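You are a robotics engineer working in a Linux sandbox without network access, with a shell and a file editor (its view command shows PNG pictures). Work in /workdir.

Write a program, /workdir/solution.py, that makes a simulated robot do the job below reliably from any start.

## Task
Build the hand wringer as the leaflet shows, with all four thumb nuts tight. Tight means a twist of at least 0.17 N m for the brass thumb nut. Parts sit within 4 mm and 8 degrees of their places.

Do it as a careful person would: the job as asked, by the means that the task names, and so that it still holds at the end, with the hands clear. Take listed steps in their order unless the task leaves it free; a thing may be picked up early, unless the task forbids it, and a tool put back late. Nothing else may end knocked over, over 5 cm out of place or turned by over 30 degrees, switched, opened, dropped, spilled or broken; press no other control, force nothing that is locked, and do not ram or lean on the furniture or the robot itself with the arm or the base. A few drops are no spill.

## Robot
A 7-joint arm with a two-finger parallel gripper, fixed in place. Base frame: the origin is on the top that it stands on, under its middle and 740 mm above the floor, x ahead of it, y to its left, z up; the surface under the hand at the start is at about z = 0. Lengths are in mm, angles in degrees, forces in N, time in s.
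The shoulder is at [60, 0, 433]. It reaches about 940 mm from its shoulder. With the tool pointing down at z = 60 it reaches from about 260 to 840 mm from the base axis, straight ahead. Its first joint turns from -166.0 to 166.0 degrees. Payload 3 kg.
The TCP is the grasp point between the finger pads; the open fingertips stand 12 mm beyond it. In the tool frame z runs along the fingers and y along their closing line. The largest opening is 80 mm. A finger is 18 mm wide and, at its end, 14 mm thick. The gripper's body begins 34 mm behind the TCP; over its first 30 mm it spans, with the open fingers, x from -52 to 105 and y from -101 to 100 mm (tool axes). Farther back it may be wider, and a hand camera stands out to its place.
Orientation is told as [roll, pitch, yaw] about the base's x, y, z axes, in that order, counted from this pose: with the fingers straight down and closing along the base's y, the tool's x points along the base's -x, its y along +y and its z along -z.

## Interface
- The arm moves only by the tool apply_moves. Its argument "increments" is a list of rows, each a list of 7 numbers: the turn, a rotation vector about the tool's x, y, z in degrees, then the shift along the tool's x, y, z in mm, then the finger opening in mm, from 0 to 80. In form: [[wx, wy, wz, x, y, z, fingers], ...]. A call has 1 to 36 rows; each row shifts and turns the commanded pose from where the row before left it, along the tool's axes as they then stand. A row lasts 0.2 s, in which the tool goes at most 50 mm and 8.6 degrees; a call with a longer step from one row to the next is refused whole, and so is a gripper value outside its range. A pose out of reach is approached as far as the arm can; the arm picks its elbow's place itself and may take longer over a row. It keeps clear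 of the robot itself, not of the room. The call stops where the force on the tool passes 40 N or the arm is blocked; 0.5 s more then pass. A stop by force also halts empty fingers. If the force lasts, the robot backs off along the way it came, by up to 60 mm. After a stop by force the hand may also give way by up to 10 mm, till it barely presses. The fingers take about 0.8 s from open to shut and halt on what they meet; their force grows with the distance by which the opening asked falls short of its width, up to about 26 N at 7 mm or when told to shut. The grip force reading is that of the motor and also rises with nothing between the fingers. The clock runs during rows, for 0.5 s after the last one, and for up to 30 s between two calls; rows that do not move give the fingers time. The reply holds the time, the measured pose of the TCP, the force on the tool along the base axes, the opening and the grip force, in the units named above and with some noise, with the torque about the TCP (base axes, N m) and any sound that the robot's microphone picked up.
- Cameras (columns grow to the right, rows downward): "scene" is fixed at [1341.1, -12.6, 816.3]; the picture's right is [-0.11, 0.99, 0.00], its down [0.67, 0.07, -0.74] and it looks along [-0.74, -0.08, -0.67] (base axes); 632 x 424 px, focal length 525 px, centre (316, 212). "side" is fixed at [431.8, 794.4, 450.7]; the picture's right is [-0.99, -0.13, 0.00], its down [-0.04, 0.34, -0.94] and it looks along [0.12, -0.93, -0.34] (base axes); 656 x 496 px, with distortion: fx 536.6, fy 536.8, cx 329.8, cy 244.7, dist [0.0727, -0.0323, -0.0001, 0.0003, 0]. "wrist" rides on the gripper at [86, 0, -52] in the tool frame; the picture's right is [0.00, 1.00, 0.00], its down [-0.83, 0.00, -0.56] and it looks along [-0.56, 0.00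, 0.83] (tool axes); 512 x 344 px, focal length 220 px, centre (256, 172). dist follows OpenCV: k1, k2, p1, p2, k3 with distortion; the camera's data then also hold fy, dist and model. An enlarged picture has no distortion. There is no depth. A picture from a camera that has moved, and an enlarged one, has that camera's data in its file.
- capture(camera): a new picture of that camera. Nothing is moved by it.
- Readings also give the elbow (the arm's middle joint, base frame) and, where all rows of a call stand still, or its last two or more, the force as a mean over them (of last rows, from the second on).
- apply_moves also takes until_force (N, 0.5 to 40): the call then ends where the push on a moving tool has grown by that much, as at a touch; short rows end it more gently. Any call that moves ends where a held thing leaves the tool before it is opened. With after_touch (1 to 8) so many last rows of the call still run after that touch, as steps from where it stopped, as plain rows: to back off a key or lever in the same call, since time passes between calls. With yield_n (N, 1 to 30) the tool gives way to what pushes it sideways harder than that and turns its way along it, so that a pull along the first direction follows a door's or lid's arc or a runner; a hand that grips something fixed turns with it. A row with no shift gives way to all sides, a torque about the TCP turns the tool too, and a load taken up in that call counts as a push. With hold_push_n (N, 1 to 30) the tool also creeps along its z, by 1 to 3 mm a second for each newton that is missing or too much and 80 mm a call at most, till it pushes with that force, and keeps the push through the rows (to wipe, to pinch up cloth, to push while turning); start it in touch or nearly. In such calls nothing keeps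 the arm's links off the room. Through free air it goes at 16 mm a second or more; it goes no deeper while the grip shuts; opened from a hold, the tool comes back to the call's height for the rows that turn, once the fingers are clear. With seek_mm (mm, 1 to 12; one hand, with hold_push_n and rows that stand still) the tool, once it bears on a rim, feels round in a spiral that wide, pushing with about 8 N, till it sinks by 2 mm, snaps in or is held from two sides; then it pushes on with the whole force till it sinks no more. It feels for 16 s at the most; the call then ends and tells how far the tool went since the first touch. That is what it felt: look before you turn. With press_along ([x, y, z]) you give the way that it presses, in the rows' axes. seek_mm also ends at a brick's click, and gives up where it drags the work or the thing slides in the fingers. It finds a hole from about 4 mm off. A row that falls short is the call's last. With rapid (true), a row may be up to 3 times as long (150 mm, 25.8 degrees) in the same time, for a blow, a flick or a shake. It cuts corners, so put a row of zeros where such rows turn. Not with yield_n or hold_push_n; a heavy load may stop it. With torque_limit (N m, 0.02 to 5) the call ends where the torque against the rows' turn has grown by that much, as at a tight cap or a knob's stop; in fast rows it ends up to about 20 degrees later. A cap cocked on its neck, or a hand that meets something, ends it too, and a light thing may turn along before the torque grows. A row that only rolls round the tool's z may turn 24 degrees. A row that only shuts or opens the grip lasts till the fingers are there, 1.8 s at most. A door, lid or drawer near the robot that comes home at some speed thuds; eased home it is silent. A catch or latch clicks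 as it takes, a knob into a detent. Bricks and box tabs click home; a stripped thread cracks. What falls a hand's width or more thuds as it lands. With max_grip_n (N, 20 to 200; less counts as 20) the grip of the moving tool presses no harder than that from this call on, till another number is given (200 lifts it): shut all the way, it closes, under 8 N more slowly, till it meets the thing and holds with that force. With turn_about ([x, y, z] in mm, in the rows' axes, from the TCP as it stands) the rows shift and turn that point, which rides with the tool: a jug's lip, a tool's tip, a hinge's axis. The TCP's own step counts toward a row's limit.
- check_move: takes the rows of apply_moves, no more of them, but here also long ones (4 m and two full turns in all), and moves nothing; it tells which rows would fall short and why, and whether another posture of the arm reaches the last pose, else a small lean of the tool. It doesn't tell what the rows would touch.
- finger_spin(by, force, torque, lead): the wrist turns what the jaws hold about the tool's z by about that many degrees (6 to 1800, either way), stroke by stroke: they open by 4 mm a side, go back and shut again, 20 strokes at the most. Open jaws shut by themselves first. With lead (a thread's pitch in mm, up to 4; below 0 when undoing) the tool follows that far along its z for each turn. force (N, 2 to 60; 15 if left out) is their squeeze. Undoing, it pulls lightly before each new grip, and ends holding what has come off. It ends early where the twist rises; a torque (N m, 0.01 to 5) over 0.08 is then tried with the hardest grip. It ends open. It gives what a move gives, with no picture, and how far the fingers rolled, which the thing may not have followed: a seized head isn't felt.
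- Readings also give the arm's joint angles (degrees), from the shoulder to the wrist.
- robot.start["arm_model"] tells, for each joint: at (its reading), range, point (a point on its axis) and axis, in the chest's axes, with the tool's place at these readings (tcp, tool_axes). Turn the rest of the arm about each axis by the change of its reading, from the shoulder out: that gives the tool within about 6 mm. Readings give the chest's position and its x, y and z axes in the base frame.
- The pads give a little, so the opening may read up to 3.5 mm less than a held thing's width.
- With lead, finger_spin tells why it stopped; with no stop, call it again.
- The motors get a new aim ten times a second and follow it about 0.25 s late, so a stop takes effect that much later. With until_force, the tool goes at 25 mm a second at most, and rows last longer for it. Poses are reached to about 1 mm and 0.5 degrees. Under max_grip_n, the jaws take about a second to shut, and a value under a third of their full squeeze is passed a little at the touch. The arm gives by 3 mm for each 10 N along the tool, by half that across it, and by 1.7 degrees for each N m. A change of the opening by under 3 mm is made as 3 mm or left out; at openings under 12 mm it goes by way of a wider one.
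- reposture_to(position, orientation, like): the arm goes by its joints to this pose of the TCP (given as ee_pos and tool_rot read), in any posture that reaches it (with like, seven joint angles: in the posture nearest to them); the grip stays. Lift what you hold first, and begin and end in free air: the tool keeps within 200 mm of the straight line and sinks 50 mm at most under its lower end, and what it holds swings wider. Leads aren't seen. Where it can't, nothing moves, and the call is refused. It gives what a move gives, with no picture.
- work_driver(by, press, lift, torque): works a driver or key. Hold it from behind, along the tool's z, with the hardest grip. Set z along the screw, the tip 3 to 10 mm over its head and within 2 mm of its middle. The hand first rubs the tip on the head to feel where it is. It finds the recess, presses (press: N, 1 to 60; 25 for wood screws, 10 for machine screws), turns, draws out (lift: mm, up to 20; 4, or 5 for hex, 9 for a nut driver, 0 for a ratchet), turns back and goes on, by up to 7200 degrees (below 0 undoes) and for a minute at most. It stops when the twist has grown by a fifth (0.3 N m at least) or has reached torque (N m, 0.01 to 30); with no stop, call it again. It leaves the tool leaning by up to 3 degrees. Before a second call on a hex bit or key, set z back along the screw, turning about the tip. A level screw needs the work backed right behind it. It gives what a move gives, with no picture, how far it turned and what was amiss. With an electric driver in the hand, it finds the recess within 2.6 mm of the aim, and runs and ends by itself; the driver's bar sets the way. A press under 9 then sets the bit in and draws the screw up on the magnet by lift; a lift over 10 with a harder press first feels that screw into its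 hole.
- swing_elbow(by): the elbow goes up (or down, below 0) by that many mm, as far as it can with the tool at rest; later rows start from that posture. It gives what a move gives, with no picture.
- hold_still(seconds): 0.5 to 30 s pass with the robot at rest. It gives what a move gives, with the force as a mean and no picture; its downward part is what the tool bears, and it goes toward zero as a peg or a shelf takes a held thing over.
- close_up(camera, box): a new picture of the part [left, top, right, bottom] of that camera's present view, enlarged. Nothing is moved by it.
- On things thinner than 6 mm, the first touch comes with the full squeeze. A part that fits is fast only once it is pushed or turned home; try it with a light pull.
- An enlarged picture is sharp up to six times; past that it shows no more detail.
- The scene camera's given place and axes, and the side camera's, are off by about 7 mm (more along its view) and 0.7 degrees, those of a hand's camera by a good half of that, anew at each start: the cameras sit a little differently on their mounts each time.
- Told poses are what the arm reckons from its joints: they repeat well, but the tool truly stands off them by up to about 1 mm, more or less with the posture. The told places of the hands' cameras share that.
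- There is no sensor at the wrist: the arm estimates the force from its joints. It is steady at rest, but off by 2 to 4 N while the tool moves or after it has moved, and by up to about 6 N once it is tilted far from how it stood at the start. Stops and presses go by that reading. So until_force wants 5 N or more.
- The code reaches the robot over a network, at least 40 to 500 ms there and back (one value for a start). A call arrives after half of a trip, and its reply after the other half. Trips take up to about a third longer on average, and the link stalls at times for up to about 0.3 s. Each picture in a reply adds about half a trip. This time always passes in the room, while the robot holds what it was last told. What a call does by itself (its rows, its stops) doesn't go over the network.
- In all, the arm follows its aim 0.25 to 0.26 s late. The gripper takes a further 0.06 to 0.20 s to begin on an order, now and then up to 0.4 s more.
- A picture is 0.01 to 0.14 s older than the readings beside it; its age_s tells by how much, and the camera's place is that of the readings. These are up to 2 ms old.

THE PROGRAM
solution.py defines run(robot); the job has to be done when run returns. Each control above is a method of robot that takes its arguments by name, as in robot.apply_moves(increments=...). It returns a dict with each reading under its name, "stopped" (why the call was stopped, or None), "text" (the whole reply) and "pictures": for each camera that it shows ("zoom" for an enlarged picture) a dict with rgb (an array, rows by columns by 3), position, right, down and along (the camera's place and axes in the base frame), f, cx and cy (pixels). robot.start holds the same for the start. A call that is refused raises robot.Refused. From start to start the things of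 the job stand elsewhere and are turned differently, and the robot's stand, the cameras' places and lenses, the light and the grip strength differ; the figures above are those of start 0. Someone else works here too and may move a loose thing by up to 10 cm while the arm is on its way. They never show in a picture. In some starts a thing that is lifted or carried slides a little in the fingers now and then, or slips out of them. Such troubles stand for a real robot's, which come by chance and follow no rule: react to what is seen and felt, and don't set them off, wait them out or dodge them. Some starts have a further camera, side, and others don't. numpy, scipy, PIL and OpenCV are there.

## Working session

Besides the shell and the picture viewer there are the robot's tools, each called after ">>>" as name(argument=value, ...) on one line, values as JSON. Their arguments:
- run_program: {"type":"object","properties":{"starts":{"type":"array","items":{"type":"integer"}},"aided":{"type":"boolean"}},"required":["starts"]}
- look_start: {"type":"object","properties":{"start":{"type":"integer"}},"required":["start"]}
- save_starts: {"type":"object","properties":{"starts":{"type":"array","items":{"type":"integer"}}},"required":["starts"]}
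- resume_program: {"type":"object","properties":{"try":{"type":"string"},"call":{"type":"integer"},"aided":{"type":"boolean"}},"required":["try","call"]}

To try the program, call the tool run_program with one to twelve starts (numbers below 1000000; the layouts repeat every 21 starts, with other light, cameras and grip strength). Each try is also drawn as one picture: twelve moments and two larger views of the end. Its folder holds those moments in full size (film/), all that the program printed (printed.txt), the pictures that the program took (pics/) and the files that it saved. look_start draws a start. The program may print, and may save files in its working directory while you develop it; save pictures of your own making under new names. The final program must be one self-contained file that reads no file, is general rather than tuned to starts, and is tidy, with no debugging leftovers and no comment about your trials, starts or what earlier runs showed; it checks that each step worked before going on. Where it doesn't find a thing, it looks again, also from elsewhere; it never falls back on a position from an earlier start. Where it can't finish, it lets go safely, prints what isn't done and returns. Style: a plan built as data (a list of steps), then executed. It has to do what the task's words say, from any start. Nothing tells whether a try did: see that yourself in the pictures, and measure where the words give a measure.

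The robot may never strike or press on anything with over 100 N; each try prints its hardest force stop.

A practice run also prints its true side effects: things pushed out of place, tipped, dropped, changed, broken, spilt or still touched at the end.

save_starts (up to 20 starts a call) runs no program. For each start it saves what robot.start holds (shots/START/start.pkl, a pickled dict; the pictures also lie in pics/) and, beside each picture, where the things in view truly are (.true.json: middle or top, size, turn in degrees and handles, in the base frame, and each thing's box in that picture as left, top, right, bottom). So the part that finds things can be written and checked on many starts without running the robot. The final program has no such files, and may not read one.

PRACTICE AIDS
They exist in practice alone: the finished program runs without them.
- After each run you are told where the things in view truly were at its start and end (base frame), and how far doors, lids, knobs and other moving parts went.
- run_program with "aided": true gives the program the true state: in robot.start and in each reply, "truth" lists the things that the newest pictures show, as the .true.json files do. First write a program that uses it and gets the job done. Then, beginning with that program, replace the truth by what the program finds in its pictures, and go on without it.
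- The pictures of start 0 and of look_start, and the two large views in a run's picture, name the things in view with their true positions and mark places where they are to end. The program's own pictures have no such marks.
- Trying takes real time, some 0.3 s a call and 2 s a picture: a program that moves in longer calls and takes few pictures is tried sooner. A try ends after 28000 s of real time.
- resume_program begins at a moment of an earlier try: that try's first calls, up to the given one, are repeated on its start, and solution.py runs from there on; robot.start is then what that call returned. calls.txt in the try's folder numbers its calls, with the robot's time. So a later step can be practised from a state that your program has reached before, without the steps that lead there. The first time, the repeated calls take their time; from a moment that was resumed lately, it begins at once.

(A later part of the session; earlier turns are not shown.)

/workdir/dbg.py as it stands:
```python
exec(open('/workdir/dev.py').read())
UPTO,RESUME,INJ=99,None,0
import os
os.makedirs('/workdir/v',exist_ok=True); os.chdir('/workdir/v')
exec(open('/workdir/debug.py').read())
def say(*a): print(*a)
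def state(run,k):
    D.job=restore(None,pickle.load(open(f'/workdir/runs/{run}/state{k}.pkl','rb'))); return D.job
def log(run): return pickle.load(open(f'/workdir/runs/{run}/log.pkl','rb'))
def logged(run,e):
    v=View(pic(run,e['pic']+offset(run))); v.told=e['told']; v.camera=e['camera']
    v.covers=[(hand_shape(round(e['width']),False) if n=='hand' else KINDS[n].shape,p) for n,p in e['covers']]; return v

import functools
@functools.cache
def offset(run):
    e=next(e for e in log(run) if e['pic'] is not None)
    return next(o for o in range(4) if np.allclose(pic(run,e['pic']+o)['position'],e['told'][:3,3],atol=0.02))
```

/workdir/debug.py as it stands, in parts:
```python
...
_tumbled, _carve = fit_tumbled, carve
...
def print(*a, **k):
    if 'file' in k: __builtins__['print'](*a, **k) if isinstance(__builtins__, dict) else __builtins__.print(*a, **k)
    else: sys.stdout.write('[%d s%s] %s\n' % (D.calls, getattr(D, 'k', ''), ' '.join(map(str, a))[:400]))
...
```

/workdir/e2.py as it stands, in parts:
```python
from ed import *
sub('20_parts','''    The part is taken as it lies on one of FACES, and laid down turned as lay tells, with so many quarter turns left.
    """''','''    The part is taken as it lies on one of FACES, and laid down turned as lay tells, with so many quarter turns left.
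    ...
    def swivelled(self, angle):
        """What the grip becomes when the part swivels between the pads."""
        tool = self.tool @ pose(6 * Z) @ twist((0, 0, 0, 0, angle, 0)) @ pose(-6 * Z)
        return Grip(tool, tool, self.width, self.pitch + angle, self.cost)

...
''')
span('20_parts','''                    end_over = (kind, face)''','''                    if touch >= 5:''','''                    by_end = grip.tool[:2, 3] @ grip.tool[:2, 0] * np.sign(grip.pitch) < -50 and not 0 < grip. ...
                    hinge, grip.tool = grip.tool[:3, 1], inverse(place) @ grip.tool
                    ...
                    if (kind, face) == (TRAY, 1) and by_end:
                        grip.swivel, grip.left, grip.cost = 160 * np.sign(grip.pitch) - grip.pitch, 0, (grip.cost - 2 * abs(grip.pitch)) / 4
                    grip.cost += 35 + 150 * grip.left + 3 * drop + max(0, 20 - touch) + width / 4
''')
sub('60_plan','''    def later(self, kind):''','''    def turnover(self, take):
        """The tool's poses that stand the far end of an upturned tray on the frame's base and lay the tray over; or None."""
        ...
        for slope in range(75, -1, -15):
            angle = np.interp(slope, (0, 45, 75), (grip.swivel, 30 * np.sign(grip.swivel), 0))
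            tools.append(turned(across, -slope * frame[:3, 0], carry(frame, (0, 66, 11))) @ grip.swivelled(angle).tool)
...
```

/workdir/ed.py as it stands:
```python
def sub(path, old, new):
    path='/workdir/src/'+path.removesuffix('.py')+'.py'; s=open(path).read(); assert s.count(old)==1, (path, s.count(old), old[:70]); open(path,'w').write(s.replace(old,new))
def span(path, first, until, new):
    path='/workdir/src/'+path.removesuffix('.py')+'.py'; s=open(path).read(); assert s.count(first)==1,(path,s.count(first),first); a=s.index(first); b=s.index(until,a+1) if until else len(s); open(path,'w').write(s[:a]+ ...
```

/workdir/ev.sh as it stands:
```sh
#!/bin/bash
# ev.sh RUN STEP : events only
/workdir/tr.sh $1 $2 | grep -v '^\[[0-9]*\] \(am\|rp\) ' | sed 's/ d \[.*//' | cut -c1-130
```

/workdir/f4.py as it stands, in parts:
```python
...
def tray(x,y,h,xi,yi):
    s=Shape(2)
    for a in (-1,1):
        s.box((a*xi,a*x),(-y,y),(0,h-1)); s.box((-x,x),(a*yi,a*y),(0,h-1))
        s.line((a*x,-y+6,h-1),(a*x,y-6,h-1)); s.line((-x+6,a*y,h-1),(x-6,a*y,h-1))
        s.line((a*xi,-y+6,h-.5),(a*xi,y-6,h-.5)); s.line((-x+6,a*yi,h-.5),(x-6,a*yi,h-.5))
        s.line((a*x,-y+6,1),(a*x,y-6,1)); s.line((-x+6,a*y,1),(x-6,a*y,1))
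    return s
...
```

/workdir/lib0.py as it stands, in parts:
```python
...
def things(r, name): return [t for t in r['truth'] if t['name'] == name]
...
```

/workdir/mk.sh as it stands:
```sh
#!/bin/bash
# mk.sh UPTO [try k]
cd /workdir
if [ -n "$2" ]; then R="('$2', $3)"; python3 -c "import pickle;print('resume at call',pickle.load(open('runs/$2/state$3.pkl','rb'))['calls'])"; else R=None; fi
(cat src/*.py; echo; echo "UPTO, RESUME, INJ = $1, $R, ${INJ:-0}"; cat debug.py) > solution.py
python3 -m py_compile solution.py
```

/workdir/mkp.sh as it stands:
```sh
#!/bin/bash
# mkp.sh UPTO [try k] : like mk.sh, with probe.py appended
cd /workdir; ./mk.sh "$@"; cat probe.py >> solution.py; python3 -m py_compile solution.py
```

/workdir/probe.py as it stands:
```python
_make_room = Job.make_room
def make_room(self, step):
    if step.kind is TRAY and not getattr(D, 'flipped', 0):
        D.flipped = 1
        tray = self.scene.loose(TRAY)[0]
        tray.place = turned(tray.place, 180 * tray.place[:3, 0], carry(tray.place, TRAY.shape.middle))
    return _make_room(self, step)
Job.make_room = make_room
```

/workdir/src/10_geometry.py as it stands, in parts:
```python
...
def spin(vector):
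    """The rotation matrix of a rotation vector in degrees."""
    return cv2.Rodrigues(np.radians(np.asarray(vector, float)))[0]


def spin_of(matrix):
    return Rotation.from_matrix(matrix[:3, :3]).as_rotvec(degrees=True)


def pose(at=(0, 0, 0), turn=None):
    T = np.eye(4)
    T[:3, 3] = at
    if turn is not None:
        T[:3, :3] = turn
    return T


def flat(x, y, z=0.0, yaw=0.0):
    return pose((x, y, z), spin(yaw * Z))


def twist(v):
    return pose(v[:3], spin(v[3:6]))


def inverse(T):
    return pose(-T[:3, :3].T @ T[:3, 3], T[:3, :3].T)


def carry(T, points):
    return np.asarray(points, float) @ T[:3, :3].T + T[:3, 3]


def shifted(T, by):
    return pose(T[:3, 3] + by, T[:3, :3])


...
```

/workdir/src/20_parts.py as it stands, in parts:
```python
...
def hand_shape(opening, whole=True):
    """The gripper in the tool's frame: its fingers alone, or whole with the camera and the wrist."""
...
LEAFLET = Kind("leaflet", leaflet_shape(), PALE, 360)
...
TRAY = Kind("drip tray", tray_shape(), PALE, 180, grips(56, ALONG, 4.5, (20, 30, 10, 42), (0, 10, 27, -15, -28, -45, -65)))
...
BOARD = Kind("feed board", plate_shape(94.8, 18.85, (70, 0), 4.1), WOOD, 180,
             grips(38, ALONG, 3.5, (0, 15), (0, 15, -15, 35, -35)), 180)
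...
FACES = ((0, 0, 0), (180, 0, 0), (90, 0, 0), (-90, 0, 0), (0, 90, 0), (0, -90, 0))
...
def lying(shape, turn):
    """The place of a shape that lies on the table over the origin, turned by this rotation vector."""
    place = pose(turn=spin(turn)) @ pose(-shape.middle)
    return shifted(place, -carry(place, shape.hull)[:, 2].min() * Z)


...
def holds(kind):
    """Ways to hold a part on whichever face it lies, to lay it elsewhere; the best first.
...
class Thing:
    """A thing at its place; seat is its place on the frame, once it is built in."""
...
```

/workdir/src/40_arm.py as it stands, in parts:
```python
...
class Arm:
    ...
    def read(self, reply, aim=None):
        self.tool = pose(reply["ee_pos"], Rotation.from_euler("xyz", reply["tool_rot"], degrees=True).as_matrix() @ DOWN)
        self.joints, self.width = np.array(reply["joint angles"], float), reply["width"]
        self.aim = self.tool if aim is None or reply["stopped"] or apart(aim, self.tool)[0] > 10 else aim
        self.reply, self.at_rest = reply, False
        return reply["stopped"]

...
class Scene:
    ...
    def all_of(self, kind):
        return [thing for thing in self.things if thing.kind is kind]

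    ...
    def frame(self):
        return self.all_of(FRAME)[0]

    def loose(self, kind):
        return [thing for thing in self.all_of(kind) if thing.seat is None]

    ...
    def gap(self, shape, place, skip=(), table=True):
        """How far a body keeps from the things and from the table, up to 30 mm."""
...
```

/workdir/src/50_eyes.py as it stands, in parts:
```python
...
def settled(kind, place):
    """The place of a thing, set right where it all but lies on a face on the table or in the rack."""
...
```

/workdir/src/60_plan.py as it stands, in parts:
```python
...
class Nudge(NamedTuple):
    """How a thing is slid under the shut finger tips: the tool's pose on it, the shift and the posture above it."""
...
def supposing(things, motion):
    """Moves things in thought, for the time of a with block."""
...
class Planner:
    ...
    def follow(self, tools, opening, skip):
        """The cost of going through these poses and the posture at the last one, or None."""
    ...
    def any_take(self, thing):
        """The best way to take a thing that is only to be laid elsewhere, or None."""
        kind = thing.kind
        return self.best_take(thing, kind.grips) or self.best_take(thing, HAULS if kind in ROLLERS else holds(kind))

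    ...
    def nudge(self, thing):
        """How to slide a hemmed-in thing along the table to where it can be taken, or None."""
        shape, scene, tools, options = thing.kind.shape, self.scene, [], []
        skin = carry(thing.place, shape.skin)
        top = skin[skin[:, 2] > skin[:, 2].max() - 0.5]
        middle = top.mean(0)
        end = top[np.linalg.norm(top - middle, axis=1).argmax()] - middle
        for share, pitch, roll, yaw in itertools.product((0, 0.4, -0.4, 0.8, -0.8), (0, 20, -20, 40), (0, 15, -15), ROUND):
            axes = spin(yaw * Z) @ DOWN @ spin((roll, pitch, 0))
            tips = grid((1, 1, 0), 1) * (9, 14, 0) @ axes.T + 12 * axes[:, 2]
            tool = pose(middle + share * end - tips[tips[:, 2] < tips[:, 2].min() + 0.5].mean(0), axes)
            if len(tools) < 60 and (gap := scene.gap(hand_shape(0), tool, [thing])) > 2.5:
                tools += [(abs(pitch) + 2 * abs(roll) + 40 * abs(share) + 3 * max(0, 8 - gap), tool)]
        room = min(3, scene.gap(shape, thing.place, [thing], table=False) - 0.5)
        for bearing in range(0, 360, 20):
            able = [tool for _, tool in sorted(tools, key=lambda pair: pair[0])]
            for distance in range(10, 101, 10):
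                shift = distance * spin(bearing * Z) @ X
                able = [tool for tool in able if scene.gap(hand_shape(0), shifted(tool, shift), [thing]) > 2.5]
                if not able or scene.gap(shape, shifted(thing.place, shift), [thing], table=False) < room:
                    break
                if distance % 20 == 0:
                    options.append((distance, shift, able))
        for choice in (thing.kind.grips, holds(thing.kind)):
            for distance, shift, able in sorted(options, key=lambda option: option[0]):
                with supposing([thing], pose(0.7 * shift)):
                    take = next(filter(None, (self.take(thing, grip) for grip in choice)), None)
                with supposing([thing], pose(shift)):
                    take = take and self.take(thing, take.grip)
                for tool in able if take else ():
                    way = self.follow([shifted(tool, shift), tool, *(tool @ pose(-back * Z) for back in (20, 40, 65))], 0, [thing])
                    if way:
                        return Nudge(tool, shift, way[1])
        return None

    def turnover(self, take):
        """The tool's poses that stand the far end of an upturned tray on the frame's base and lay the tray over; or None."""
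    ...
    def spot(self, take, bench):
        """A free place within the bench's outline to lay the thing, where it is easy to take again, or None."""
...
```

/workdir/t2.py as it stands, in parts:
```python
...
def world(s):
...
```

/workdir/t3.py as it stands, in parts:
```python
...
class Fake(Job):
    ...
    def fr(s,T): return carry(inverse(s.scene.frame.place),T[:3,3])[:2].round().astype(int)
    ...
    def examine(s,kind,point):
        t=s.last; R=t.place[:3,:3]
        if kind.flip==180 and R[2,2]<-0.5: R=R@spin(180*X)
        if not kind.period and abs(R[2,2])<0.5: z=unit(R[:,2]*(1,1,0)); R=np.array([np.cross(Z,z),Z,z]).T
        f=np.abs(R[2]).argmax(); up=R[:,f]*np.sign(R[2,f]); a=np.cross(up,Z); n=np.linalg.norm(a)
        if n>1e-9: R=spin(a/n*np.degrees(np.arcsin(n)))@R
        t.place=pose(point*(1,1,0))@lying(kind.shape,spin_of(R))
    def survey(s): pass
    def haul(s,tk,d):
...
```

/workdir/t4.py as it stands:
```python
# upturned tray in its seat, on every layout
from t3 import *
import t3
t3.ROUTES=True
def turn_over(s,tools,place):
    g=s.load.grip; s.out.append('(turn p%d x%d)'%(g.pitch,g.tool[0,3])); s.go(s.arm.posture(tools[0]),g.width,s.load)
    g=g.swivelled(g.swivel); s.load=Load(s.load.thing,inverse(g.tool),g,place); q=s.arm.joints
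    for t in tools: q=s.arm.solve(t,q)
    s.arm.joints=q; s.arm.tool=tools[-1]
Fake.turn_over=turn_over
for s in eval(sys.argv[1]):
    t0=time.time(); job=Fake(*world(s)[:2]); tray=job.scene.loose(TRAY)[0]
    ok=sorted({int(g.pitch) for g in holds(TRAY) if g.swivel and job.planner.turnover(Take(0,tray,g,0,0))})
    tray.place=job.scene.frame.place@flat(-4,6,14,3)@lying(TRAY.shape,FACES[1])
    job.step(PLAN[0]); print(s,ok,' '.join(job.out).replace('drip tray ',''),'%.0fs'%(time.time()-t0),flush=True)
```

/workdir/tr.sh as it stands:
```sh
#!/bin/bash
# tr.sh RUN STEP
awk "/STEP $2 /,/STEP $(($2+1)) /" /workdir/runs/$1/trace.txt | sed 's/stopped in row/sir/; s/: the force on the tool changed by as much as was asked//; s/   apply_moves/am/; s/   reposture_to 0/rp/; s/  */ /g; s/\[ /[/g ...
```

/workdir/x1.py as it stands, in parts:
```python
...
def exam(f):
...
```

```bash
cd /workdir; cat > e3.py <<'E'
from ed import *
sub('20_parts','''by_end = grip.tool[:2, 3] @ grip.tool[:2, 0] * np.sign(grip.pitch) < -50 and not 0 < grip.pitch < 30''','''by_end = grip.pitch < 0 and grip.tool[:2, 3] @ grip.tool[:2, 0] > 55''')
sub('20_parts','''160 * np.sign(grip.pitch) - grip.pitch, 0, (grip.cost - 2 * abs(grip.pitch)) / 4''','''-155 - grip.pitch, 0, (grip.cost + 2 * grip.pitch) / 4''')
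sub('60_plan','''(grip.swivel, 30 * np.sign(grip.swivel), 0))''','''(grip.swivel, -30, 0))''')
E
python3 e3.py; cat > q2.py <<'E'
from t3 import *
for g in holds(TRAY):
    if g.swivel: print(g.pitch, g.tool[:3,3].round(), round(g.cost), g.swivel, g.swivelled(g.swivel).tool[:3,2].round(2), g.swivelled(g.swivel).tool[:3,3].round())
job=Fake(*world(0)[:2]); tray=job.scene.loose(TRAY)[0]
tray.place=job.scene.frame.place@flat(-4,6,14,3)@lying(TRAY.shape,FACES[1])
tk=job.planner.any_take(tray); print(tk.grip.pitch, tk.grip.tool[:3,3], tk.grip.left, tk.cost)
t0=time.time(); p=job.planner.spot(tk,job.bench); print(p if p is None else job.fr(p), time.time()-t0)
E
export OMP_NUM_THREADS=1 OPENBLAS_NUM_THREADS=1; python3 q2.py
```

```text
-15 [-62.   0.  -3.] 61 -140 [ 0.42  0.   -0.91] [-63.  -0.   8.]
-15 [62.  0. -3.] 61 -140 [-0.42  0.   -0.91] [63.  0.  8.]
-29 [-74.   0.  -4.] 61 -126 [ 0.42  0.   -0.91] [-74.   0.   6.]
-29 [74.  0. -4.] 61 -126 [-0.42  0.   -0.91] [74.  0.  6.]
-15 [-74.   0.  -3.] 64 -140 [ 0.42  0.   -0.91] [-75.  -0.   8.]
-15 [74.  0. -3.] 64 -140 [-0.42  0.   -0.91] [75.  0.  8.]
-15 [-62.   0.  -6.] 66 -140 [ 0.42  0.   -0.91] [-63.   0.   5.]
-15 [62.  0. -6.] 66 -140 [-0.42  0.   -0.91] [63.  0.  5.]
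-29 [-86.   0.  -4.] 66 -126 [ 0.42  0.   -0.91] [-86.   0.   6.]
-29 [86.  0. -4.] 66 -126 [-0.42  0.   -0.91] [86.  0.  6.]
-15 [-86.   0.  -3.] 67 -140 [ 0.42  0.   -0.91] [-87.  -0.   8.]
-15 [86.  0. -3.] 67 -140 [-0.42  0.   -0.91] [87.  0.  8.]
-15 [-74.   0.  -6.] 69 -140 [ 0.42  0.   -0.91] [-75.   0.   5.]
-15 [74.  0. -6.] 69 -140 [-0.42  0.   -0.91] [75.  0.  5.]
-29 [-74.   0.  -7.] 71 -126 [ 0.42  0.   -0.91] [-74.   0.   4.]
-29 [74.  0. -7.] 71 -126 [-0.42  0.   -0.91] [74.  0.  4.]
-15 [-86.   0.  -6.] 75 -140 [ 0.42  0.   -0.91] [-87.   0.   5.]
-15 [86.  0. -6.] 75 -140 [-0.42  0.   -0.91] [87.  0.  5.]
-29 [-86.   0.  -7.] 75 -126 [ 0.42  0.   -0.91] [-86.   0.   4.]
-29 [86.  0. -7.] 75 -126 [-0.42  0.   -0.91] [86.  0.  4.]
0 [-14.  -0.  -4.] 2 372.0
[-122 -215] 0.16505885124206543
```

```bash
cd /workdir; python3 - <<'E'
from ed import *
sub('20_parts','self.tool @ pose(6 * Z) @ twist((0, 0, 0, 0, angle, 0)) @ pose(-6 * Z)','self.tool @ pose(9 * Z) @ twist((0, 0, 0, 0, angle, 0)) @ pose(-9 * Z)')
E
export OMP_NUM_THREADS=1 OPENBLAS_NUM_THREADS=1; (timeout 550 python3 t4.py "range(0,11)" > o1.txt 2>&1 &  timeout 550 python3 t4.py "range(11,21)" > o2.txt 2>&1; wait); cat o1.txt o2.txt | cut -c1-230
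```

```text
0 [-29, -15] <f1 p0 l2 [-4  6]>[-122 -215]> (turn p-15 x62) <f0 p-155 l0 [-122 -215]>[-122 -215]> <f0 p20 l0 [-122 -215]>[-122 -215]> 4s
1 [-29, -15] <f1 p0 l2 [-4  6]>[ -49 -208]> (turn p-15 x62) <f0 p-155 l0 [ -49 -208]>[ -49 -208]> <feed board f0 p0 l0 [ -73 -133]>[390 -90]> 5s
2 [-29, -15] <f1 p0 l2 [-4  6]>[ -70 -198]> (turn p-15 x-62) <f0 p-155 l0 [ -70 -198]>[ -70 -198]> 3s
3 [-29, -15] <f1 p0 l2 [-4  6]>[ -71 -226]> (turn p-15 x-62) <f0 p-155 l0 [ -71 -226]>[ -71 -226]> <thumb nut f0 p0 l0 [174   3]>[120 120]> 4s
4 [-29, -15] <f1 p0 l2 [-4  6]>[ -72 -218]> (turn p-15 x-62) <f0 p-155 l0 [ -72 -218]>[ -72 -218]> 2s
5 [-29, -15] <f1 p0 l2 [-4  6]>[ -38 -227]> (turn p-15 x62) <f0 p-155 l0 [ -38 -227]>[ -38 -227]> <f0 p20 l0 [ -38 -227]>[ -38 -227]> 3s
6 [-15] <f1 p0 l2 [-4  6]>[ -89 -197]> <f1 p0 l2 [ -89 -197]>[ -89 -197]> <f1 p0 l2 [ -89 -197]>[ -89 -197]> <f1 p0 l2 [ -89 -197]>[ -89 -197]> <f1 p0 l2 [ -89 -197]>[ -89 -197]> <f1 p0 l2 [ -89 -197]>[ -89 -197]> <f1 p0 l2 [ -89 
7 [-29, -15] <f1 p0 l2 [-4  6]>[-102 -217]> (turn p-15 x62) <f0 p-155 l0 [-102 -217]>[-102 -217]> 2s
8 [-29, -15] <f1 p0 l2 [-4  6]>[ -45 -212]> (turn p-15 x86) <f0 p-155 l0 [ -45 -212]>[ -45 -212]> <upper block f0 p0 l0 [186   0]>[225 -45]> 3s
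9 [-15] <f1 p0 l2 [-4  6]>[ -36 -183]> <upper block f0 p0 l0 [177 -48]>[180 -75]> {nudge [ -36 -183]>[ -19 -193] 2s} (turn p-15 x-62) <f0 p-155 l0 [ -19 -193]>[ -36 -183]> 12s
10 [-29, -15] <f1 p0 l2 [-4  6]>[ -37 -215]> (turn p-15 x62) <f0 p-155 l0 [ -37 -215]>[ -37 -215]> 2s
11 [-29, -15] <f1 p0 l2 [-4  6]>[   1 -211]> (turn p-15 x-62) <f0 p-155 l0 [   1 -211]>[   1 -211]> 3s
12 [-29, -15] <f1 p0 l2 [-4  6]>[ -39 -240]> (turn p-15 x62) <f0 p-155 l0 [ -39 -240]>[ -39 -240]> 2s
13 [-29, -15] <f1 p0 l2 [-4  6]>[  -4 -222]> (turn p-15 x62) <f0 p-155 l0 [  -4 -222]>[  -4 -222]> 2s
14 [-29, -15] <f1 p0 l2 [-4  6]>[ -75 -228]> (turn p-15 x62) <f0 p-155 l0 [ -75 -228]>[ -75 -228]> 2s
15 [-15] <f1 p0 l2 [-4  6]>[ -35 -184]> <f1 p0 l2 [ -35 -184]>[ -35 -184]> <f1 p0 l2 [ -35 -184]>[ -35 -184]> <f1 p0 l2 [ -35 -184]>[ -35 -184]> <f1 p0 l2 [ -35 -184]>[ -35 -184]> <f1 p0 l2 [ -35 -184]>[ -35 -184]> <f1 p0 l2 [ -35
16 [-29, -15] <f1 p0 l2 [-4  6]>[ -24 -220]> (turn p-15 x-62) <f0 p-155 l0 [ -24 -220]>[ -24 -220]> 2s
17 [-29, -15] <f1 p0 l2 [-4  6]>[   2 -222]> (turn p-15 x-62) <f0 p-155 l0 [   2 -222]>[   2 -222]> 3s
18 [-15] <f1 p0 l2 [-4  6]>[ -33 -203]> (turn p-15 x-62) <f0 p-155 l0 [ -33 -203]>[ -33 -203]> 2s
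19 [-29] <f1 p0 l2 [-4  6]>[  43 -206]> <f1 p0 l2 [  43 -206]>[  43 -206]> <f1 p0 l2 [  43 -206]>[  43 -206]> <f1 p0 l2 [  43 -206]>[  43 -206]> <f1 p0 l2 [  43 -206]>[  43 -206]> <f1 p0 l2 [  43 -206]>[  43 -206]> <f1 p0 l2 [  43
20 [-29, -15] <f1 p0 l2 [-4  6]>[-187 -158]> (turn p-15 x-62) <f0 p-155 l0 [-187 -158]>[-187 -158]> 4s
```

```bash
cd /workdir; python3 - <<'E'
s=open('t3.py').read()
s=s.replace("t.place=pose(point*(1,1,0))@lying(kind.shape,spin_of(R))","t.place=pose(point*(1,1,0))@lying(kind.shape,spin_of(R))\n        if kind is TRAY and any(b.kind.shape.gap(kind.shape,inverse(b.place)@t.place,1)<0 for b in s.scene.loose(BOARD)): t.place=shifted(t.place,10*Z)")
open('t3.py','w').write(s)
E
export OMP_NUM_THREADS=1 OPENBLAS_NUM_THREADS=1; (timeout 550 python3 t4.py "(0,5,6,9)" > o1.txt 2>&1 &  timeout 550 python3 t4.py "(15,19,8)" > o2.txt 2>&1; wait); cat o1.txt o2.txt | cut -c1-230; ./mkp.sh 1
```

```text
0 [-29, -15] <f1 p0 l2 [-4  6]>[-122 -215]> (turn p-15 x62) <f0 p-155 l0 [-122 -215]>[-122 -215]> 3s
5 [-29, -15] <f1 p0 l2 [-4  6]>[ -38 -227]> (turn p-15 x62) <f0 p-155 l0 [ -38 -227]>[ -38 -227]> 2s
6 [-15] <f1 p0 l2 [-4  6]>[ -89 -197]> (turn p-15 x-62) <f0 p-155 l0 [ -89 -197]>[ -89 -197]> <yoke f0 p30 l0 [222   5]>[210 105]> 4s
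9 [-15] <f1 p0 l2 [-4  6]>[ -36 -183]> (turn p-15 x-62) <f0 p-155 l0 [ -36 -183]>[ -36 -183]> <upper block f0 p0 l0 [177 -48]>[180 -75]> 3s
15 [-15] <f1 p0 l2 [-4  6]>[ -35 -184]> (turn p-15 x62) <f0 p-155 l0 [ -35 -184]>[ -35 -184]> 4s
19 [-29] <f1 p0 l2 [-4  6]>[  43 -206]> (turn p-29 x74) NOROUTE <f0 p-155 l0 [  43 -206]>[  43 -206]> 2s
8 [-29, -15] <f1 p0 l2 [-4  6]>[ -45 -212]> (turn p-15 x74) <f0 p-155 l0 [ -45 -212]>[ -45 -212]> <upper block f0 p0 l0 [186   0]>[225 -45]> 3s
```

>>> run_program(starts=[8,2], aided=true)

```text
start 8: the program ran to its end; ended at 358 s after 197 calls; force stops 0; side effects: none; picture: runs/052_start8/film.png
truly, at the start (base frame, mm): wringer frame middle [556.0, -266.0, 75.0], turned 134.0 degrees; drip tray middle [249.0, 47.0, 7.0], turned -128.0 degrees; crank roller middle [757.0, -488.0, 40.0], turned -144.0 degrees; top roller middle [737.0, -413.0, 40.0], turned -144.0 degrees; lower block middle [532.0, 33.0, 7.0], turned 127.0 degrees; upper block middle [558.0, -91.0, 11.0], turned 171.0 degrees; rubber buffer middle [461.0, -29.0, 8.0], turned 137.0 degrees; cheek yoke middle [383.0, -11.0, 5.0], turned -113.0 degrees; feed board middle [740.0, -151.0, 5.0], turned 133.0 degrees; lower block middle [467.0, 95.0, 7.0], turned 140.0 degrees; upper block middle [427.0, -132.0, 11.0], turned 102.0 degrees; rubber buffer middle [387.0, 124.0, 8.0], turned 104.0 degrees; cheek yoke middle [375.0, -82.0, 5.0], turned -143.0 degrees; feed board middle [707.0, -229.0, 5.0], turned 128.0 degrees; brass thumb nut middle [377.0, -162.0, 7.0], turned 132.0 degrees; brass thumb nut middle [333.0, -129.0, 7.0], turned 160.0 degrees
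truly, at the end (base frame, mm): wringer frame middle [556.0, -266.0, 75.0], turned 134.0 degrees; drip tray middle [555.0, -266.0, 17.0], turned 134.0 degrees; crank roller middle [757.0, -488.0, 40.0], turned -144.0 degrees; top roller middle [737.0, -413.0, 40.0], turned -144.0 degrees; lower block middle [532.0, 33.0, 7.0], turned 127.0 degrees; upper block middle [558.0, -91.0, 11.0], turned 171.0 degrees; rubber buffer middle [461.0, -29.0, 8.0], turned 137.0 degrees; cheek yoke middle [383.0, -11.0, 5.0], turned -113.0 degrees; feed board middle [739.0, -151.0, 5.0], turned 132.0 degrees; lower block middle [467.0, 95.0, 7.0], turned 140.0 degrees; upper block middle [493.0, -104.0, 11.0], turned 102.0 degrees; rubber buffer middle [387.0, 124.0, 8.0], turned 104.0 degrees; cheek yoke middle [375.0, -82.0, 5.0], turned -143.0 degrees; feed board middle [707.0, -229.0, 5.0], turned 128.0 degrees; brass thumb nut middle [377.0, -162.0, 7.0], turned 132.0 degrees; brass thumb nut middle [333.0, -129.0, 7.0], turned 160.0 degrees
[113 s0] Setback: the upper block is no longer where it lay.
[197 s1] calls 197 real 256

start 2: the program ran to its end; ended at 289 s after 184 calls; force stops 0; side effects: none; picture: runs/052_start2/film.png
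truly, at the start (base frame, mm): wringer frame middle [476.0, 167.0, 75.0], turned -173.0 degrees; drip tray middle [76.0, 277.0, 7.0], turned -106.0 degrees; crank roller middle [789.0, 153.0, 40.0], turned -75.0 degrees; top roller middle [712.0, 162.0, 40.0], turned -75.0 degrees; lower block middle [343.0, 387.0, 7.0], turned -158.0 degrees; upper block middle [286.0, 319.0, 11.0], turned -161.0 degrees; rubber buffer middle [272.0, 391.0, 8.0], turned 178.0 degrees; cheek yoke middle [267.0, 217.0, 5.0], turned -80.0 degrees; feed board middle [521.0, 372.0, 5.0], turned -172.0 degrees; lower block middle [219.0, 388.0, 7.0], turned 175.0 degrees; upper block middle [229.0, 295.0, 11.0], turned -156.0 degrees; rubber buffer middle [176.0, 351.0, 8.0], turned 177.0 degrees; cheek yoke middle [222.0, 156.0, 5.0], turned -102.0 degrees; feed board middle [550.0, 299.0, 5.0], turned 180.0 degrees; brass thumb nut middle [290.0, 75.0, 7.0], turned -165.0 degrees; brass thumb nut middle [191.0, 213.0, 7.0], turned 165.0 degrees
truly, at the end (base frame, mm): wringer frame middle [476.0, 167.0, 75.0], turned -173.0 degrees; drip tray middle [476.0, 167.0, 17.0], turned 8.0 degrees; crank roller middle [789.0, 153.0, 40.0], turned -75.0 degrees; top roller middle [712.0, 162.0, 40.0], turned -75.0 degrees; lower block middle [343.0, 387.0, 7.0], turned -158.0 degrees; upper block middle [286.0, 319.0, 11.0], turned -161.0 degrees; rubber buffer middle [272.0, 391.0, 8.0], turned 178.0 degrees; cheek yoke middle [267.0, 217.0, 5.0], turned -80.0 degrees; feed board middle [521.0, 372.0, 5.0], turned -172.0 degrees; lower block middle [219.0, 388.0, 7.0], turned 175.0 degrees; upper block middle [229.0, 295.0, 11.0], turned -156.0 degrees; rubber buffer middle [176.0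, 351.0, 8.0], turned 177.0 degrees; cheek yoke middle [222.0, 156.0, 5.0], turned -102.0 degrees; feed board middle [550.0, 299.0, 5.0], turned -180.0 degrees; brass thumb nut middle [290.0, 75.0, 7.0], turned -165.0 degrees; brass thumb nut middle [191.0, 213.0, 7.0], turned 165.0 degrees
[184 s1] calls 184 real 217
```

```bash
cd /workdir; ./tr.sh 052_start8 0 | sed -n '/^\[59\]/,$p' | grep -v "fit [0-9]* \(feed\|yoke\|rubber\|lower\|upper\|thumb\|top\|crank\)" | sed 's/ q \[.*\]//' | cut -c1-120 | head -42; echo; ./ev.sh 052_start8 0 | grep -A1 "examine\|inspect";  ./ev.sh 052_start2 0 | grep -A1 "examine\|inspect"
```

```text
[59] am 1 t79 [350.7 -168.4 257.2] [0.1 20. 33. ] F [1.4 -1.6 0.6] w 68.0 g 0.1 
[60] rp t84 [330.8 152.3 121.7] [-0.1 -29.1 -128.2] F [2.9 -2.4 0.2] w 68.0 g 0.0 
[62] fit 41 drip tray pic 34 score 0.80 at [248.04 47.1 14.81] yaw 51.5 d [-1.69 0.71 -1.81] [0.01 0.12 0.07] 0.1s
[63] am 5 t87 [315.7 132. 79.9] [-0.1 -29.1 -128.3] F [1. -3.1 -0.2] w 68.0 g 0.0 
[64] am 15 10.0 t91 [294. 104.6 17.4] [-0.1 -29.1 -128.3] F [2.1 -0.5 -0.4] w 68.0 g 0.1 
[65] am 1 t92 [294. 104.7 17.5] [-0.1 -29. -128.3] F [2.4 -0.3 -0.6] w 55.4 g 34.2 
[66] am 7 25 t95 [293.7 104.8 46.8] [-0.1 -29. -128.3] F [3.1 -2.2 -1.2] w 55.4 g 34.4 
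[67] am 12 t98 [294.4 104.6 214.3] [-0.2 -29. -128.3] F [2.2 -1.1 -1.8] w 55.4 g 33.7 
[69] am 4 t100 [333.1 87.5 223.7] [11.8 -30.7 -148.1] F [1.2 -1.9 -2.3] w 55.4 g 34.5 
[70] am 4 t101 [371.5 63.2 234.8] [24.4 -28.6 -167.9] F [1.2 -1.6 -0.9] w 55.4 g 33.9 
[71] am 4 t103 [407.3 33.8 247.1] [35.6 -22.1 174.3] F [-0.9 -1.3 -1.4] w 55.4 g 33.8 
[72] am 4 t104 [441.6 -1.6 261.1] [44.4 -11.9 158.6] F [1.3 -0.9 -2.2] w 55.4 g 33.8 
[73] am 4 t106 [471.1 -41.5 275.7] [50.3 0.4 145.8] F [2.1 -1.1 -0.7] w 55.4 g 33.8 
[74] am 4 t107 [496.9 -84.4 292.5] [53.8 15.4 134.5] F [2. -2.8 -0.6] w 55.4 g 34.1 
[75] am 4 t109 [517.4 -131.6 310. ] [55.1 30.7 123.8] F [1.7 -2. -2.3] w 55.4 g 34.3 
[76] am 4 t110 [532.9 -180.7 328.6] [52.5 47.8 111.7] F [2.1 -1.3 -0.3] w 55.4 g 34.1 
[77] am 4 t112 [540. -229.8 348.7] [41.8 63.9 93. ] F [1.9 -2.3 -1. ] w 55.4 g 34.3 
[78] am 5 t114 [541. -279.6 368.6] [1.1 75.9 45.3] F [2.4 -3.3 0.3] w 55.4 g 33.9 
[79] am 15 t117 [542.3 -278.1 199.4] [1.2 75.9 45.5] F [1.9 -1. 1. ] w 55.4 g 34.1 
[80] am 11 7 t120 [541.7 -278.6 169.7] [1.3 75.9 45.6] F [1.9 -2. 0.9] w 55.4 g 34.0 
[81] am 6 t122 [570.1 -251.6 156. ] [0.2 76.4 44.4] F [0.9 -3.3 4.3] w 55.7 g 33.9 
[82] am 6 t124 [594.9 -227.7 131. ] [0.1 76.2 44.2] F [1.7 -3.6 3.1] w 55.4 g 33.8 
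[83] am 7 t126 [612.4 -209.2 100.3] [-0.4 59. 43.7] F [2.5 -2.5 2.8] w 55.7 g 34.2 
[84] am 7 t128 [623.5 -199.7 63.7] [-0.1 42.2 43.9] F [1.9 -1.4 1.2] w 55.4 g 33.1 
[85] am 7 t130 [627. -197. 24.1] [-0.2 24.8 44. ] F [2.3 -1.5 1.7] w 55.4 g 33.6 
[86] am 4 t132 [626.2 -196.2 53.1] [0.1 24.8 44.1] F [1.9 -0.6 -1.2] w 55.2 g 33.6 
[87] am 11 t134 [625.8 -197.1 214.8] [0.1 24.7 44.1] F [2.9 -1.8 -1.5] w 55.2 g 33.3 
[88] rp t136 [690.3 -95.8 215. ] [0.1 24.8 132.6] F [1.6 -1.6 -1.1] w 55.2 g 34.1 
[89] am 14 t140 [690. -95.3 57. ] [0.1 24.8 132.5] F [0.2 -0.8 -1. ] w 55.2 g 33.2 
[90] am 10 7 t143 [690.5 -95.6 33.2] [0.1 24.8 132.5] F [1.5 -1.1 -0.8] w 55.2 g 33.5 
[91] am 8 7 t145 [689.8 -94.8 25.8] [0.1 24.8 132.5] F [1.9 0.1 -0.9] w 55.2 g 32.8 
[92] am 1 t146 [689.8 -95. 25.9] [0.1 24.8 132.5] F [1.6 0.2 -0.2] w 61.4 g 0.0 
[93] am 5 15 t148 [683.6 -88.1 43.9] [0.1 24.8 132.5] F [1.7 0.9 -1.7] w 61.4 g 0.1 
[94] am 7 t150 [655.1 -56.7 134.5] [0.1 24.8 132.5] F [1. 0.4 -1.7] w 61.4 g 0.0 
[95] rp t153 [691. -206.2 206.8] [-0.1 -0.1 47.5] F [2. -0.4 1.2] w 61.4 g 0.0 
[98] rp t158 [683. -101. 206.8] [0. -0.3 -42.5] F [1.3 -0.4 -0.7] w 61.4 g 0.0 
[101] rp t165 [796.7 -198.4 207. ] [0. -0.1 137.4] F [0.8 0.3 -0.2] w 61.4 g 0.1 
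[103] examine 42 drip tray 3 score 0.91 [747.7 -162.1 13.1] up [-0.05 0. -1. ] 3s
[103] truth drip tray [748.0, -162.0, 12.0] tilt 177
[103] truth feed board [739.0, -151.0, 5.0] tilt 0
[104] rp t171 [806.2 -173.5 266.8] [-0.2 20.1 137.5] F [0.6 0.5 -1.7] w 61.4 g 0.1 
[108] fit 44 drip tray pic 40 score 0.90 at [748.98 -161.9 20.25] yaw -50.9 d [0.24 -1.12 -0.64] [-0.04 -0. -0.01] 0.1s

[103] examine 42 drip tray 3 score 0.91 [747.7 -162.1 13.1] up [-0.05 0. -1. ] 3s
[103] truth drip tray [748.0, -162.0, 12.0] tilt 177
--
[129] examine 48 upper block 3 score 0.87 [492.1 -103.3 10.9] up [0. -0. 1.] 14s
[129] truth upper block [493.0, -104.0, 11.0] tilt 0
--
[164] examine 50 drip tray 3 score 0.82 [751.7 -162.2 17.6] up [-0.02 0.05 1. ] 4s
[164] truth drip tray [752.0, -162.0, 17.0] tilt 0
--
[197] inspect drip tray [0.89 0.79 0.68]
[110] examine 38 drip tray 3 score 0.86 [538.8 296.7 12.9] up [0.06 0.02 -1. ] 3s
[110] truth drip tray [538.0, 299.0, 12.0] tilt 177
--
[149] examine 42 drip tray 3 score 0.84 [535.8 296.3 17.1] up [0. -0.03 1. ] 3s
[149] truth drip tray [535.0, 298.0, 17.0] tilt 0
--
[184] inspect drip tray [0.87 0.49 0.77]
```

```bash
cd /workdir; cat sl.py; python3 sl.py 30 | cut -c1-170 | tail -70
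```

```text
import re,glob,collections,numpy as np,sys
seen=set();starts=collections.defaultdict(int)
for f in sorted(glob.glob('runs/0[3-9]*_*/trace.txt')):
    if int(f[5:8])<int(sys.argv[1]): continue
    L=open(f).read().split('\n'); fr=None; inj=False; out=[]; grab=None
    for i,l in enumerate(L):
        m=re.search(r'fit \d+ frame .* at \[\s*(\S+)\s+(\S+)',l)
        if m: fr=np.array([float(m[1]),float(m[2])])
        m=re.search(r'(apply_moves|reposture_to) (\d+) (\S*) t(\d+) \[\s*(\S+)\s+(\S+)\s+([^\s\]]+)',l)
        if m:
            last=(m[1][0],int(m[4]),np.array([float(m[k]) for k in (5,6,7)]))
            if m[3]=='25': grab=last
        if 'INJECT' in l: inj=True
        m=re.search('SETBACK the (.*) has slipped',l)
        if m:
            if not inj and grab and fr is not None: out.append('%s %s dt%d z%d f%d%s'%(m[1].split()[-1][:5],last[0],last[1]-grab[1],last[2][2],np.linalg.norm(last[2][:2]-fr),'!'*int(np.linalg.norm(last[2][:2]-fr)<140 and last[2][2]>100)))
            inj=False
    if out: print(f[5:-10],' | '.join(out))
032_start1 tray a dt15 z180 f1!
032_start5 tray a dt2 z139 f175
032_start6 block a dt2 z105 f176
036_start15 yoke a dt0 z44 f217 | board a dt3 z199 f188
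036_start20 rolle a dt0 z72 f309
036_start8 tray a dt3 z149 f415 | nut a dt0 z34 f207 | nut a dt2 z121 f155
040_start10 block a dt4 z131 f309 | board a dt0 z45 f143 | rolle a dt2 z116 f268
040_start14 block a dt1 z78 f250
043_start12 board r dt2 z118 f139!
043_start5 block a dt2 z128 f281
043_start6 tray a dt9 z184 f70! | yoke a dt0 z42 f233 | yoke a dt0 z45 f208
043_start8 tray a dt64 z41 f2
043_start9 block a dt2 z102 f242 | block a dt8 z129 f302
048_start1 board a dt2 z161 f138!
048_start12 block a dt3 z168 f293 | block a dt2 z165 f289 | block a dt1 z95 f293
048_start13 nut a dt0 z38 f268 | board a dt4 z214 f137!
048_start28 block a dt2 z133 f194 | block r dt4 z145 f184
048_start6 buffe a dt0 z48 f241 | buffe r dt2 z43 f235
048_start9 tray a dt2 z111 f362 | tray a dt0 z49 f366 | block a dt12 z46 f195 | nut r dt2 z173 f98! | nut a dt2 z118 f122! | nut a dt0 z39 f115 | board r dt5 z215 f54!
049_start44 tray a dt2 z132 f409 | tray a dt10 z183 f75! | tray a dt2 z126 f13! | block a dt16 z103 f112!
049_start47 nut r dt4 z212 f221
050_start44 tray a dt0 z49 f410
```

```bash
cd /workdir; ./ev.sh 049_start50 0 | tail -22 | cut -c1-150; cat runs/049_start50/printed.txt | head -5;  ./tr.sh 049_start50 0 | grep -A6 INJECT | cut -c1-140
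```

```text
[275] fit 96 drip tray pic 110 score 0.26 at [553.76 -263.44 15.47] yaw 135.1
[275] inspect drip tray [0.26 4.85 1.02]
[278] fit 97 frame pic 111 score 0.71 at [556.13 -265.49 -0.5 ] yaw 134.4
[279] fit 98 drip tray pic 112 score 0.29 at [557.41 -264.63 12.07] yaw 133.8
[279] inspect drip tray [0.29 1.96 0.8 ]
[291] examine 99 drip tray 3 score 0.95 [545.6 -256.6 28.9] up [0. 0.39 -0.92] 10s
[291] truth wringer frame [556.0, -265.0, 75.0] tilt 0
[291] truth drip tray [546.0, -256.0, 28.0] tilt 156
[291] SETBACK the arm can't get at the drip tray
[295] fit 100 frame pic 117 score 0.71 at [555.88 -265.38 -0.29] yaw 134.3
[296] fit 101 drip tray pic 118 score 0.24 at [558.75 -264.23 9. ] yaw 134.4
[296] inspect drip tray [0.24 3.17 0.47]
[299] fit 102 frame pic 119 score 0.76 at [556.15 -265.52 -0.45] yaw 134.4
[300] fit 103 drip tray pic 120 score 0.25 at [554.47 -264.07 7.94] yaw 134.0
[300] inspect drip tray [0.25 2.47 0.38]
[303] fit 104 frame pic 121 score 0.71 at [555.98 -265.25 -0.66] yaw 134.3
[304] fit 105 drip tray pic 122 score 0.31 at [558.51 -264.24 8.62] yaw 133.7
[304] inspect drip tray [0.31 2.66 0.95]
[316] examine 106 drip tray 3 score 0.95 [545.7 -256.6 29. ] up [0. 0.4 -0.92] 5s
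[316] truth wringer frame [556.0, -265.0, 75.0] tilt 0
[316] truth drip tray [546.0, -256.0, 28.0] tilt 156
[316] SETBACK the arm can't get at the drip tray
[89 s0] inject drip tray 0 over
[91 s0] Setback: the drip tray has slipped out of the jaws.
[116 s0] Setback: the arm can't get at the drip tray.
[141 s0] Setback: the arm can't get at the drip tray.
[166 s0] Setback: the arm can't get at the drip tray.
[89] INJECT drip tray up 0 over True
[90] am 8 t137 [565. -235.3 213.4] [-2.8 18. -47.4] F [0.8 -0.3 -3.1] w 0.0 g 25.3 q [-26 28 0 111 4 59 18] 
[91] am 1 t138 [565. -235.3 213.4] [-2.8 18. -47.4] F [0.8 -0.3 -3.2] w 0.0 g 24.3 q [-26 28 0 111 4 59 18] 
[91] SETBACK the drip tray has slipped out of the jaws
[92] am 6 15 t140 [565.3 -235.8 238.6] [-2.8 18. -47.4] F [-1.3 0.4 -4. ] w 0.0 g 25.4 q [-26 26 0 110 4 62 18] 
[93] rp t142 [559.8 -268.1 169.2] [-0.1 20.1 2. ] F [-1.3 -2.1 -1.5] w 0.0 g 25.2 q [-26 35 0 108 -11 56 -20] 
[95] fit 44 frame pic 37 score 0.76 at [555.92 -265.41 -0.28] yaw 134.3 d [-0.01 -0.25 -0.28] [-0.07 0.05 0.03] 0.5s
```

```bash
cd /workdir; cat x1.py; cat > e4.py <<'E'
from ed import *
span('60_plan','''        room = min(3, scene.gap(shape, thing.place''','''    def turnover(self''','''        room = min(3, scene.gap(shape, thing.place, [thing], table=False) - 0.5)
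        for bearing in range(0, 360, 20):
            able = [tool for _, tool in sorted(tools, key=lambda pair: pair[0])]
            for distance in range(10, 101, 10):
                shift = distance * spin(bearing * Z) @ X
                able = [tool for tool in able if scene.gap(hand_shape(0), shifted(tool, shift), [thing]) > 2.5]
                gap = scene.gap(shape, shifted(thing.place, shift), [thing], table=False)
                if not able or gap < room:
                    break
                options.append((distance, gap, shift, able))
        nearest, freest = sorted(options, key=lambda o: o[0]), sorted(options, key=lambda o: o[0] / 10 - o[1])
        for choice, order in ((thing.kind.grips, nearest), (holds(thing.kind), nearest), (None, freest)):
            for distance, _, shift, able in order:
                if not choice or (distance % 20 == 0 and takeable(shift, choice)):
                    for tool in able:
                        way = self.follow([shifted(tool, shift), tool, *(tool @ pose(-back * Z) for back in (20, 40, 65))], 0, [thing])
                        if way:
                            return Nudge(tool, shift, way[1])
        return None

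''')
sub('60_plan','''        """How to slide a hemmed-in thing along the table to where it can be taken, or None."""
''','''        """How to slide a hemmed-in thing to where it can be taken, or else to where it has the most room; or None."""
        def takeable(shift, choice):
            with supposing([thing], pose(0.7 * shift)):
                take = next(filter(None, (self.take(thing, grip) for grip in choice)), None)
            with supposing([thing], pose(shift)):
                return take and self.take(thing, take.grip)

''')
E
python3 e4.py; ls runs/049_start50/exam* runs/049_start51/exam* | tr '\n' ' '; ./ev.sh 049_start51 4 | grep -v "^\[[0-9]*\] fit" | head -20
```

```text
exec(open('/workdir/dbg.py').read())
def exam(f):
    e=pickle.load(open(f,'rb')); kind=KINDS[e['kind']]; views=[]; things=[]
    for d in e['views']:
        C=d['camera']; v=View(dict(rgb=d['rgb'],f=d['f'],cx=d['centre'][0]+.5,cy=d['centre'][1]+.5,right=C[:3,0],down=C[:3,1],along=C[:3,2],position=C[:3,3]))
        v.table=d['table'].astype(np.float32); v.fill=v.likeness(kind.colour)
        v.covers=[(hand_shape(round(d['width']),False) if n=='hand' else KINDS[n].shape,p) for n,p in d['covers']]; views.append(v)
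        for n,p in d['covers']:
            if n!='hand' and not any(np.allclose(p,t.place) and t.kind.name==n for t in things): things.append(Thing(KINDS[n],p))
    return kind,views,e['point'],Scene(None,things)
if __name__=='__main__':
  for pat in sys.argv[1:]:
    for f in sorted(glob.glob('/workdir/runs/'+pat+'*.pkl')):
        kind,views,point,sc=exam(f); t0=time.time(); room=_carve(kind,views,point,sc); tag=f.split('/')[-2][4:].replace('start','')+'_'+f.split('/')[-1][4:7]
        if not room: sys.stdout.write(f'{tag} {kind.name} nothing\n'); continue
        s,p=_tumbled(kind,views,*room,sc); m=carry(p,kind.shape.middle)
        sys.stdout.write(f'{tag} {kind.name[:7]} {s:.2f} z{m[2]:.1f} d{(m-room[0]).round().astype(int)} up{p[2,:3].round(1)} g{sc.gap(kind.shape,p):.1f} {"S" if settled(kind,p) is not p else ""} {time.time()-t0:.0f}s\n'.replace('  ',' ')); sys.stdout.flush()
        cv2.imwrite(f'/workdir/v/x_{tag}.jpg',np.hstack([overlay(v,kind.shape,p,f'{tag} {s:.2f}') for v in views]))
runs/049_start50/exam050_116.pkl runs/049_start50/exam057_141.pkl runs/049_start50/exam064_166.pkl runs/049_start50/exam071_191.pkl runs/049_start50/exam078_216.pkl runs/049_start50/exam085_241.pkl runs/049_start50/exam092_266.pkl runs/049_start50/exam099_291.pkl runs/049_start50/exam106_316.pkl runs/049_start51/exam042_82.pkl runs/049_start51/exam089_269.pkl runs/049_start51/exam089_278.pkl runs/049_start51/exam090_287.pkl runs/049_start51/exam091_296.pkl runs/049_start51/exam092_305.pkl runs/049_start51/exam093_314.pkl runs/049_start51/exam094_323.pkl runs/049_start51/exam095_329.pkl runs/049_start51/exam096_341.pkl runs/049_start51/exam096_350.pkl runs/049_start51/exam097_365.pkl runs/049_start51/exam098_374.pkl runs/049_start51/exam099_386.pkl runs/049_start51/exam100_395.pkl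 runs/049_start51/exam101_416.pkl runs/049_start51/exam102_428.pkl runs/049_start51/exam103_437.pkl runs/049_start51/exam104_452.pkl runs/049_start51/exam104_464.pkl runs/049_start51/exam105_473.pkl runs/049_start51/exam106_492.pkl runs/049_start51/exam107_501.pkl runs/049_start51/exam108_510.pkl runs/049_start51/exam109_522.pkl runs/049_start51/exam110_531.pkl runs/049_start51/exam111_540.pkl runs/049_start51/exam112_552.pkl runs/049_start51/exam113_564.pkl runs/049_start51/exam114_579.pkl runs/049_start51/exam115_588.pkl runs/049_start51/exam116_603.pkl runs/049_start51/exam116_612.pkl runs/049_start51/exam117_621.pkl runs/049_start51/exam118_633.pkl runs/049_start51/exam119_642.pkl runs/049_start51/exam120_651.pkl runs/049_start51/exam121_660.pkl runs/049_start51/exam122_672.pkl runs/049_start51/exam123_684.pkl runs/049_start51/exam123_699.pkl runs/049_start51/exam124_708.pkl runs/049_start51/exam125_717.pkl runs/049_start51/exam126_726.pkl runs/049_start51/exam127_735.pkl runs/049_start51/exam128_747.pkl runs/049_start51/exam129_759.pkl runs/049_start51/exam130_771.pkl runs/049_start51/exam131_780.pkl runs/049_start51/exam132_789.pkl runs/049_start51/exam133_798.pkl runs/049_start51/exam134_804.pkl runs/049_start51/exam135_852.pkl runs/049_start51/exam136_864.pkl runs/049_start51/exam137_918.pkl runs/049_start51/exam138_957.pkl runs/049_start51/exam139_982.pkl runs/049_start51/exam140_991.pkl runs/049_start51/exam141_1042.pkl runs/049_start51/exam142_1099.pkl runs/049_start51/exam143_1111.pkl runs/049_start51/exam144_1144.pkl runs/049_start51/exam145_1174.pkl runs/049_start51/exam146_1213.pkl [218] STEP 4 top roller at (0, 0) real 600
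[241] INJECT top roller up 0 over True
[243] SETBACK the top roller has slipped out of the jaws
[248] inspect top roller [0.24 3.98 3.3 ]
[252] inspect top roller [0.15 0.48 0.04]
[256] inspect top roller [0.27 3.89 1.79]
[269] examine thumb nut nothing at [534.84 -210.59 70.62]
[278] examine 89 top roller 3 score 0.72 [380. -317.3 18.5] up [0.02 -0. 1. ] 5s
[278] truth top roller [382.0, -317.0, 18.0] tilt 103
[287] examine 90 thumb nut 3 score 0.13 [710.2 -344. 10.7] up [-0. 1. 0.02] 8s
[296] examine 91 thumb nut 3 score 0.22 [643. -468.2 16.8] up [0. 1. -0.03] 4s
[305] examine 92 thumb nut 3 score 0.38 [682.4 -490.4 16. ] up [0.02 0.88 -0.47] 6s
[314] examine 93 thumb nut 3 score 0.27 [701.1 -503. 21.9] up [0.01 0.91 -0.42] 5s
[323] examine 94 thumb nut 3 score 0.25 [809. -394.1 23.1] up [0.01 0.9 0.44] 3s
[329] SETBACK the camera can't be brought there
[329] examine 95 thumb nut 2 score 0.31 [743.2 -513.2 25.2] up [0. 1. 0.07] 4s
[341] examine thumb nut nothing at [521.09 -175.62 69.69]
[350] examine 96 thumb nut 3 score 0.24 [591.6 -174.2 11.5] up [-0.02 0.93 -0.36] 5s
[365] examine 97 thumb nut 3 score 0.11 [725.2 -220.9 16.7] up [-0.01 0.9 0.44] 3s
[374] SETBACK the camera can't be brought there
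```

```bash
cd /workdir; cat > q3.py <<'E'
__name__='x'
exec(open('/workdir/x1.py').read())
def case(run,k,f):
    job=state(run,k); kind,views,point,sc=exam(f'/workdir/runs/{run}/{f}.pkl'); s,p=_tumbled(kind,views,*_carve(kind,views,point,sc),sc)
    if len(job.scene.things)<5: job=state(run,k); job.scene.things=job.scene.things[:3]+[t for t in sc.things if t.kind.grips]
    job.scene.things=[t for t in job.scene.things if t.kind is not kind]; t=Thing(kind,settled(kind,p)); job.scene.things.append(t)
    F=inverse(job.scene.frame.place); print(kind.name,(F@t.place).round(2)[:3], 'gap', job.scene.gap(kind.shape,t.place,[t],table=False))
    t0=time.time(); tk=job.planner.any_take(t); print('take',tk and tk.cost, time.time()-t0)
    t0=time.time(); n=job.planner.nudge(t); print('nudge',n and ((F@n.tool)[:3,2:].round(2).T, (F[:3,:3]@n.shift).round()), time.time()-t0)
    return job,t
case('049_start50',0,'exam050_116'); job,t=case('049_start51',4,'exam089_278')
print([(o.kind.name, round(float(t.kind.shape.gap(o.kind.shape,inverse(t.place)@o.place,40)))) for o in job.scene.things if o is not t and t.kind.shape.gap(o.kind.shape,inverse(t.place)@o.place,40)<40])
print(carry(inverse(job.scene.all_of(LEAFLET)[0].place)@t.place,[(-118,0,0),(118,0,0)]))
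E
export OMP_NUM_THREADS=1 OPENBLAS_NUM_THREADS=1; python3 q3.py
```

```text
[24 s] drip tray [[-0.98  0.17  0.07 13.12]
 [ 0.19  0.9   0.39 -1.63]
 [ 0.    0.39 -0.92 34.94]] gap -0.11827469
[24 s] take None 1.547715187072754
[24 s] nudge (array([[ 0.  ,  0.  , -1.  ],
       [17.59, 21.85, 57.17]]), array([-10.,   2.,   0.])) 2.107942819595337
[218 s] top roller [[ -0.99  -0.16   0.02  24.4 ]
 [  0.16  -0.99  -0.   185.  ]
 [  0.02  -0.     1.    18.73]] gap -12.344002
[218 s] take None 0.7187538146972656
[218 s] nudge (array([[  0.11,   0.63,  -0.77],
       [-66.41, 199.44,  53.27]]), array([-86., -50.,   0.])) 23.707719087600708
[218 s] [('leaflet', -12), ('thumb nut', 11)]
[218 s] [[200.28 -18.79  16.36]
 [-33.92  10.02  20.62]]
```

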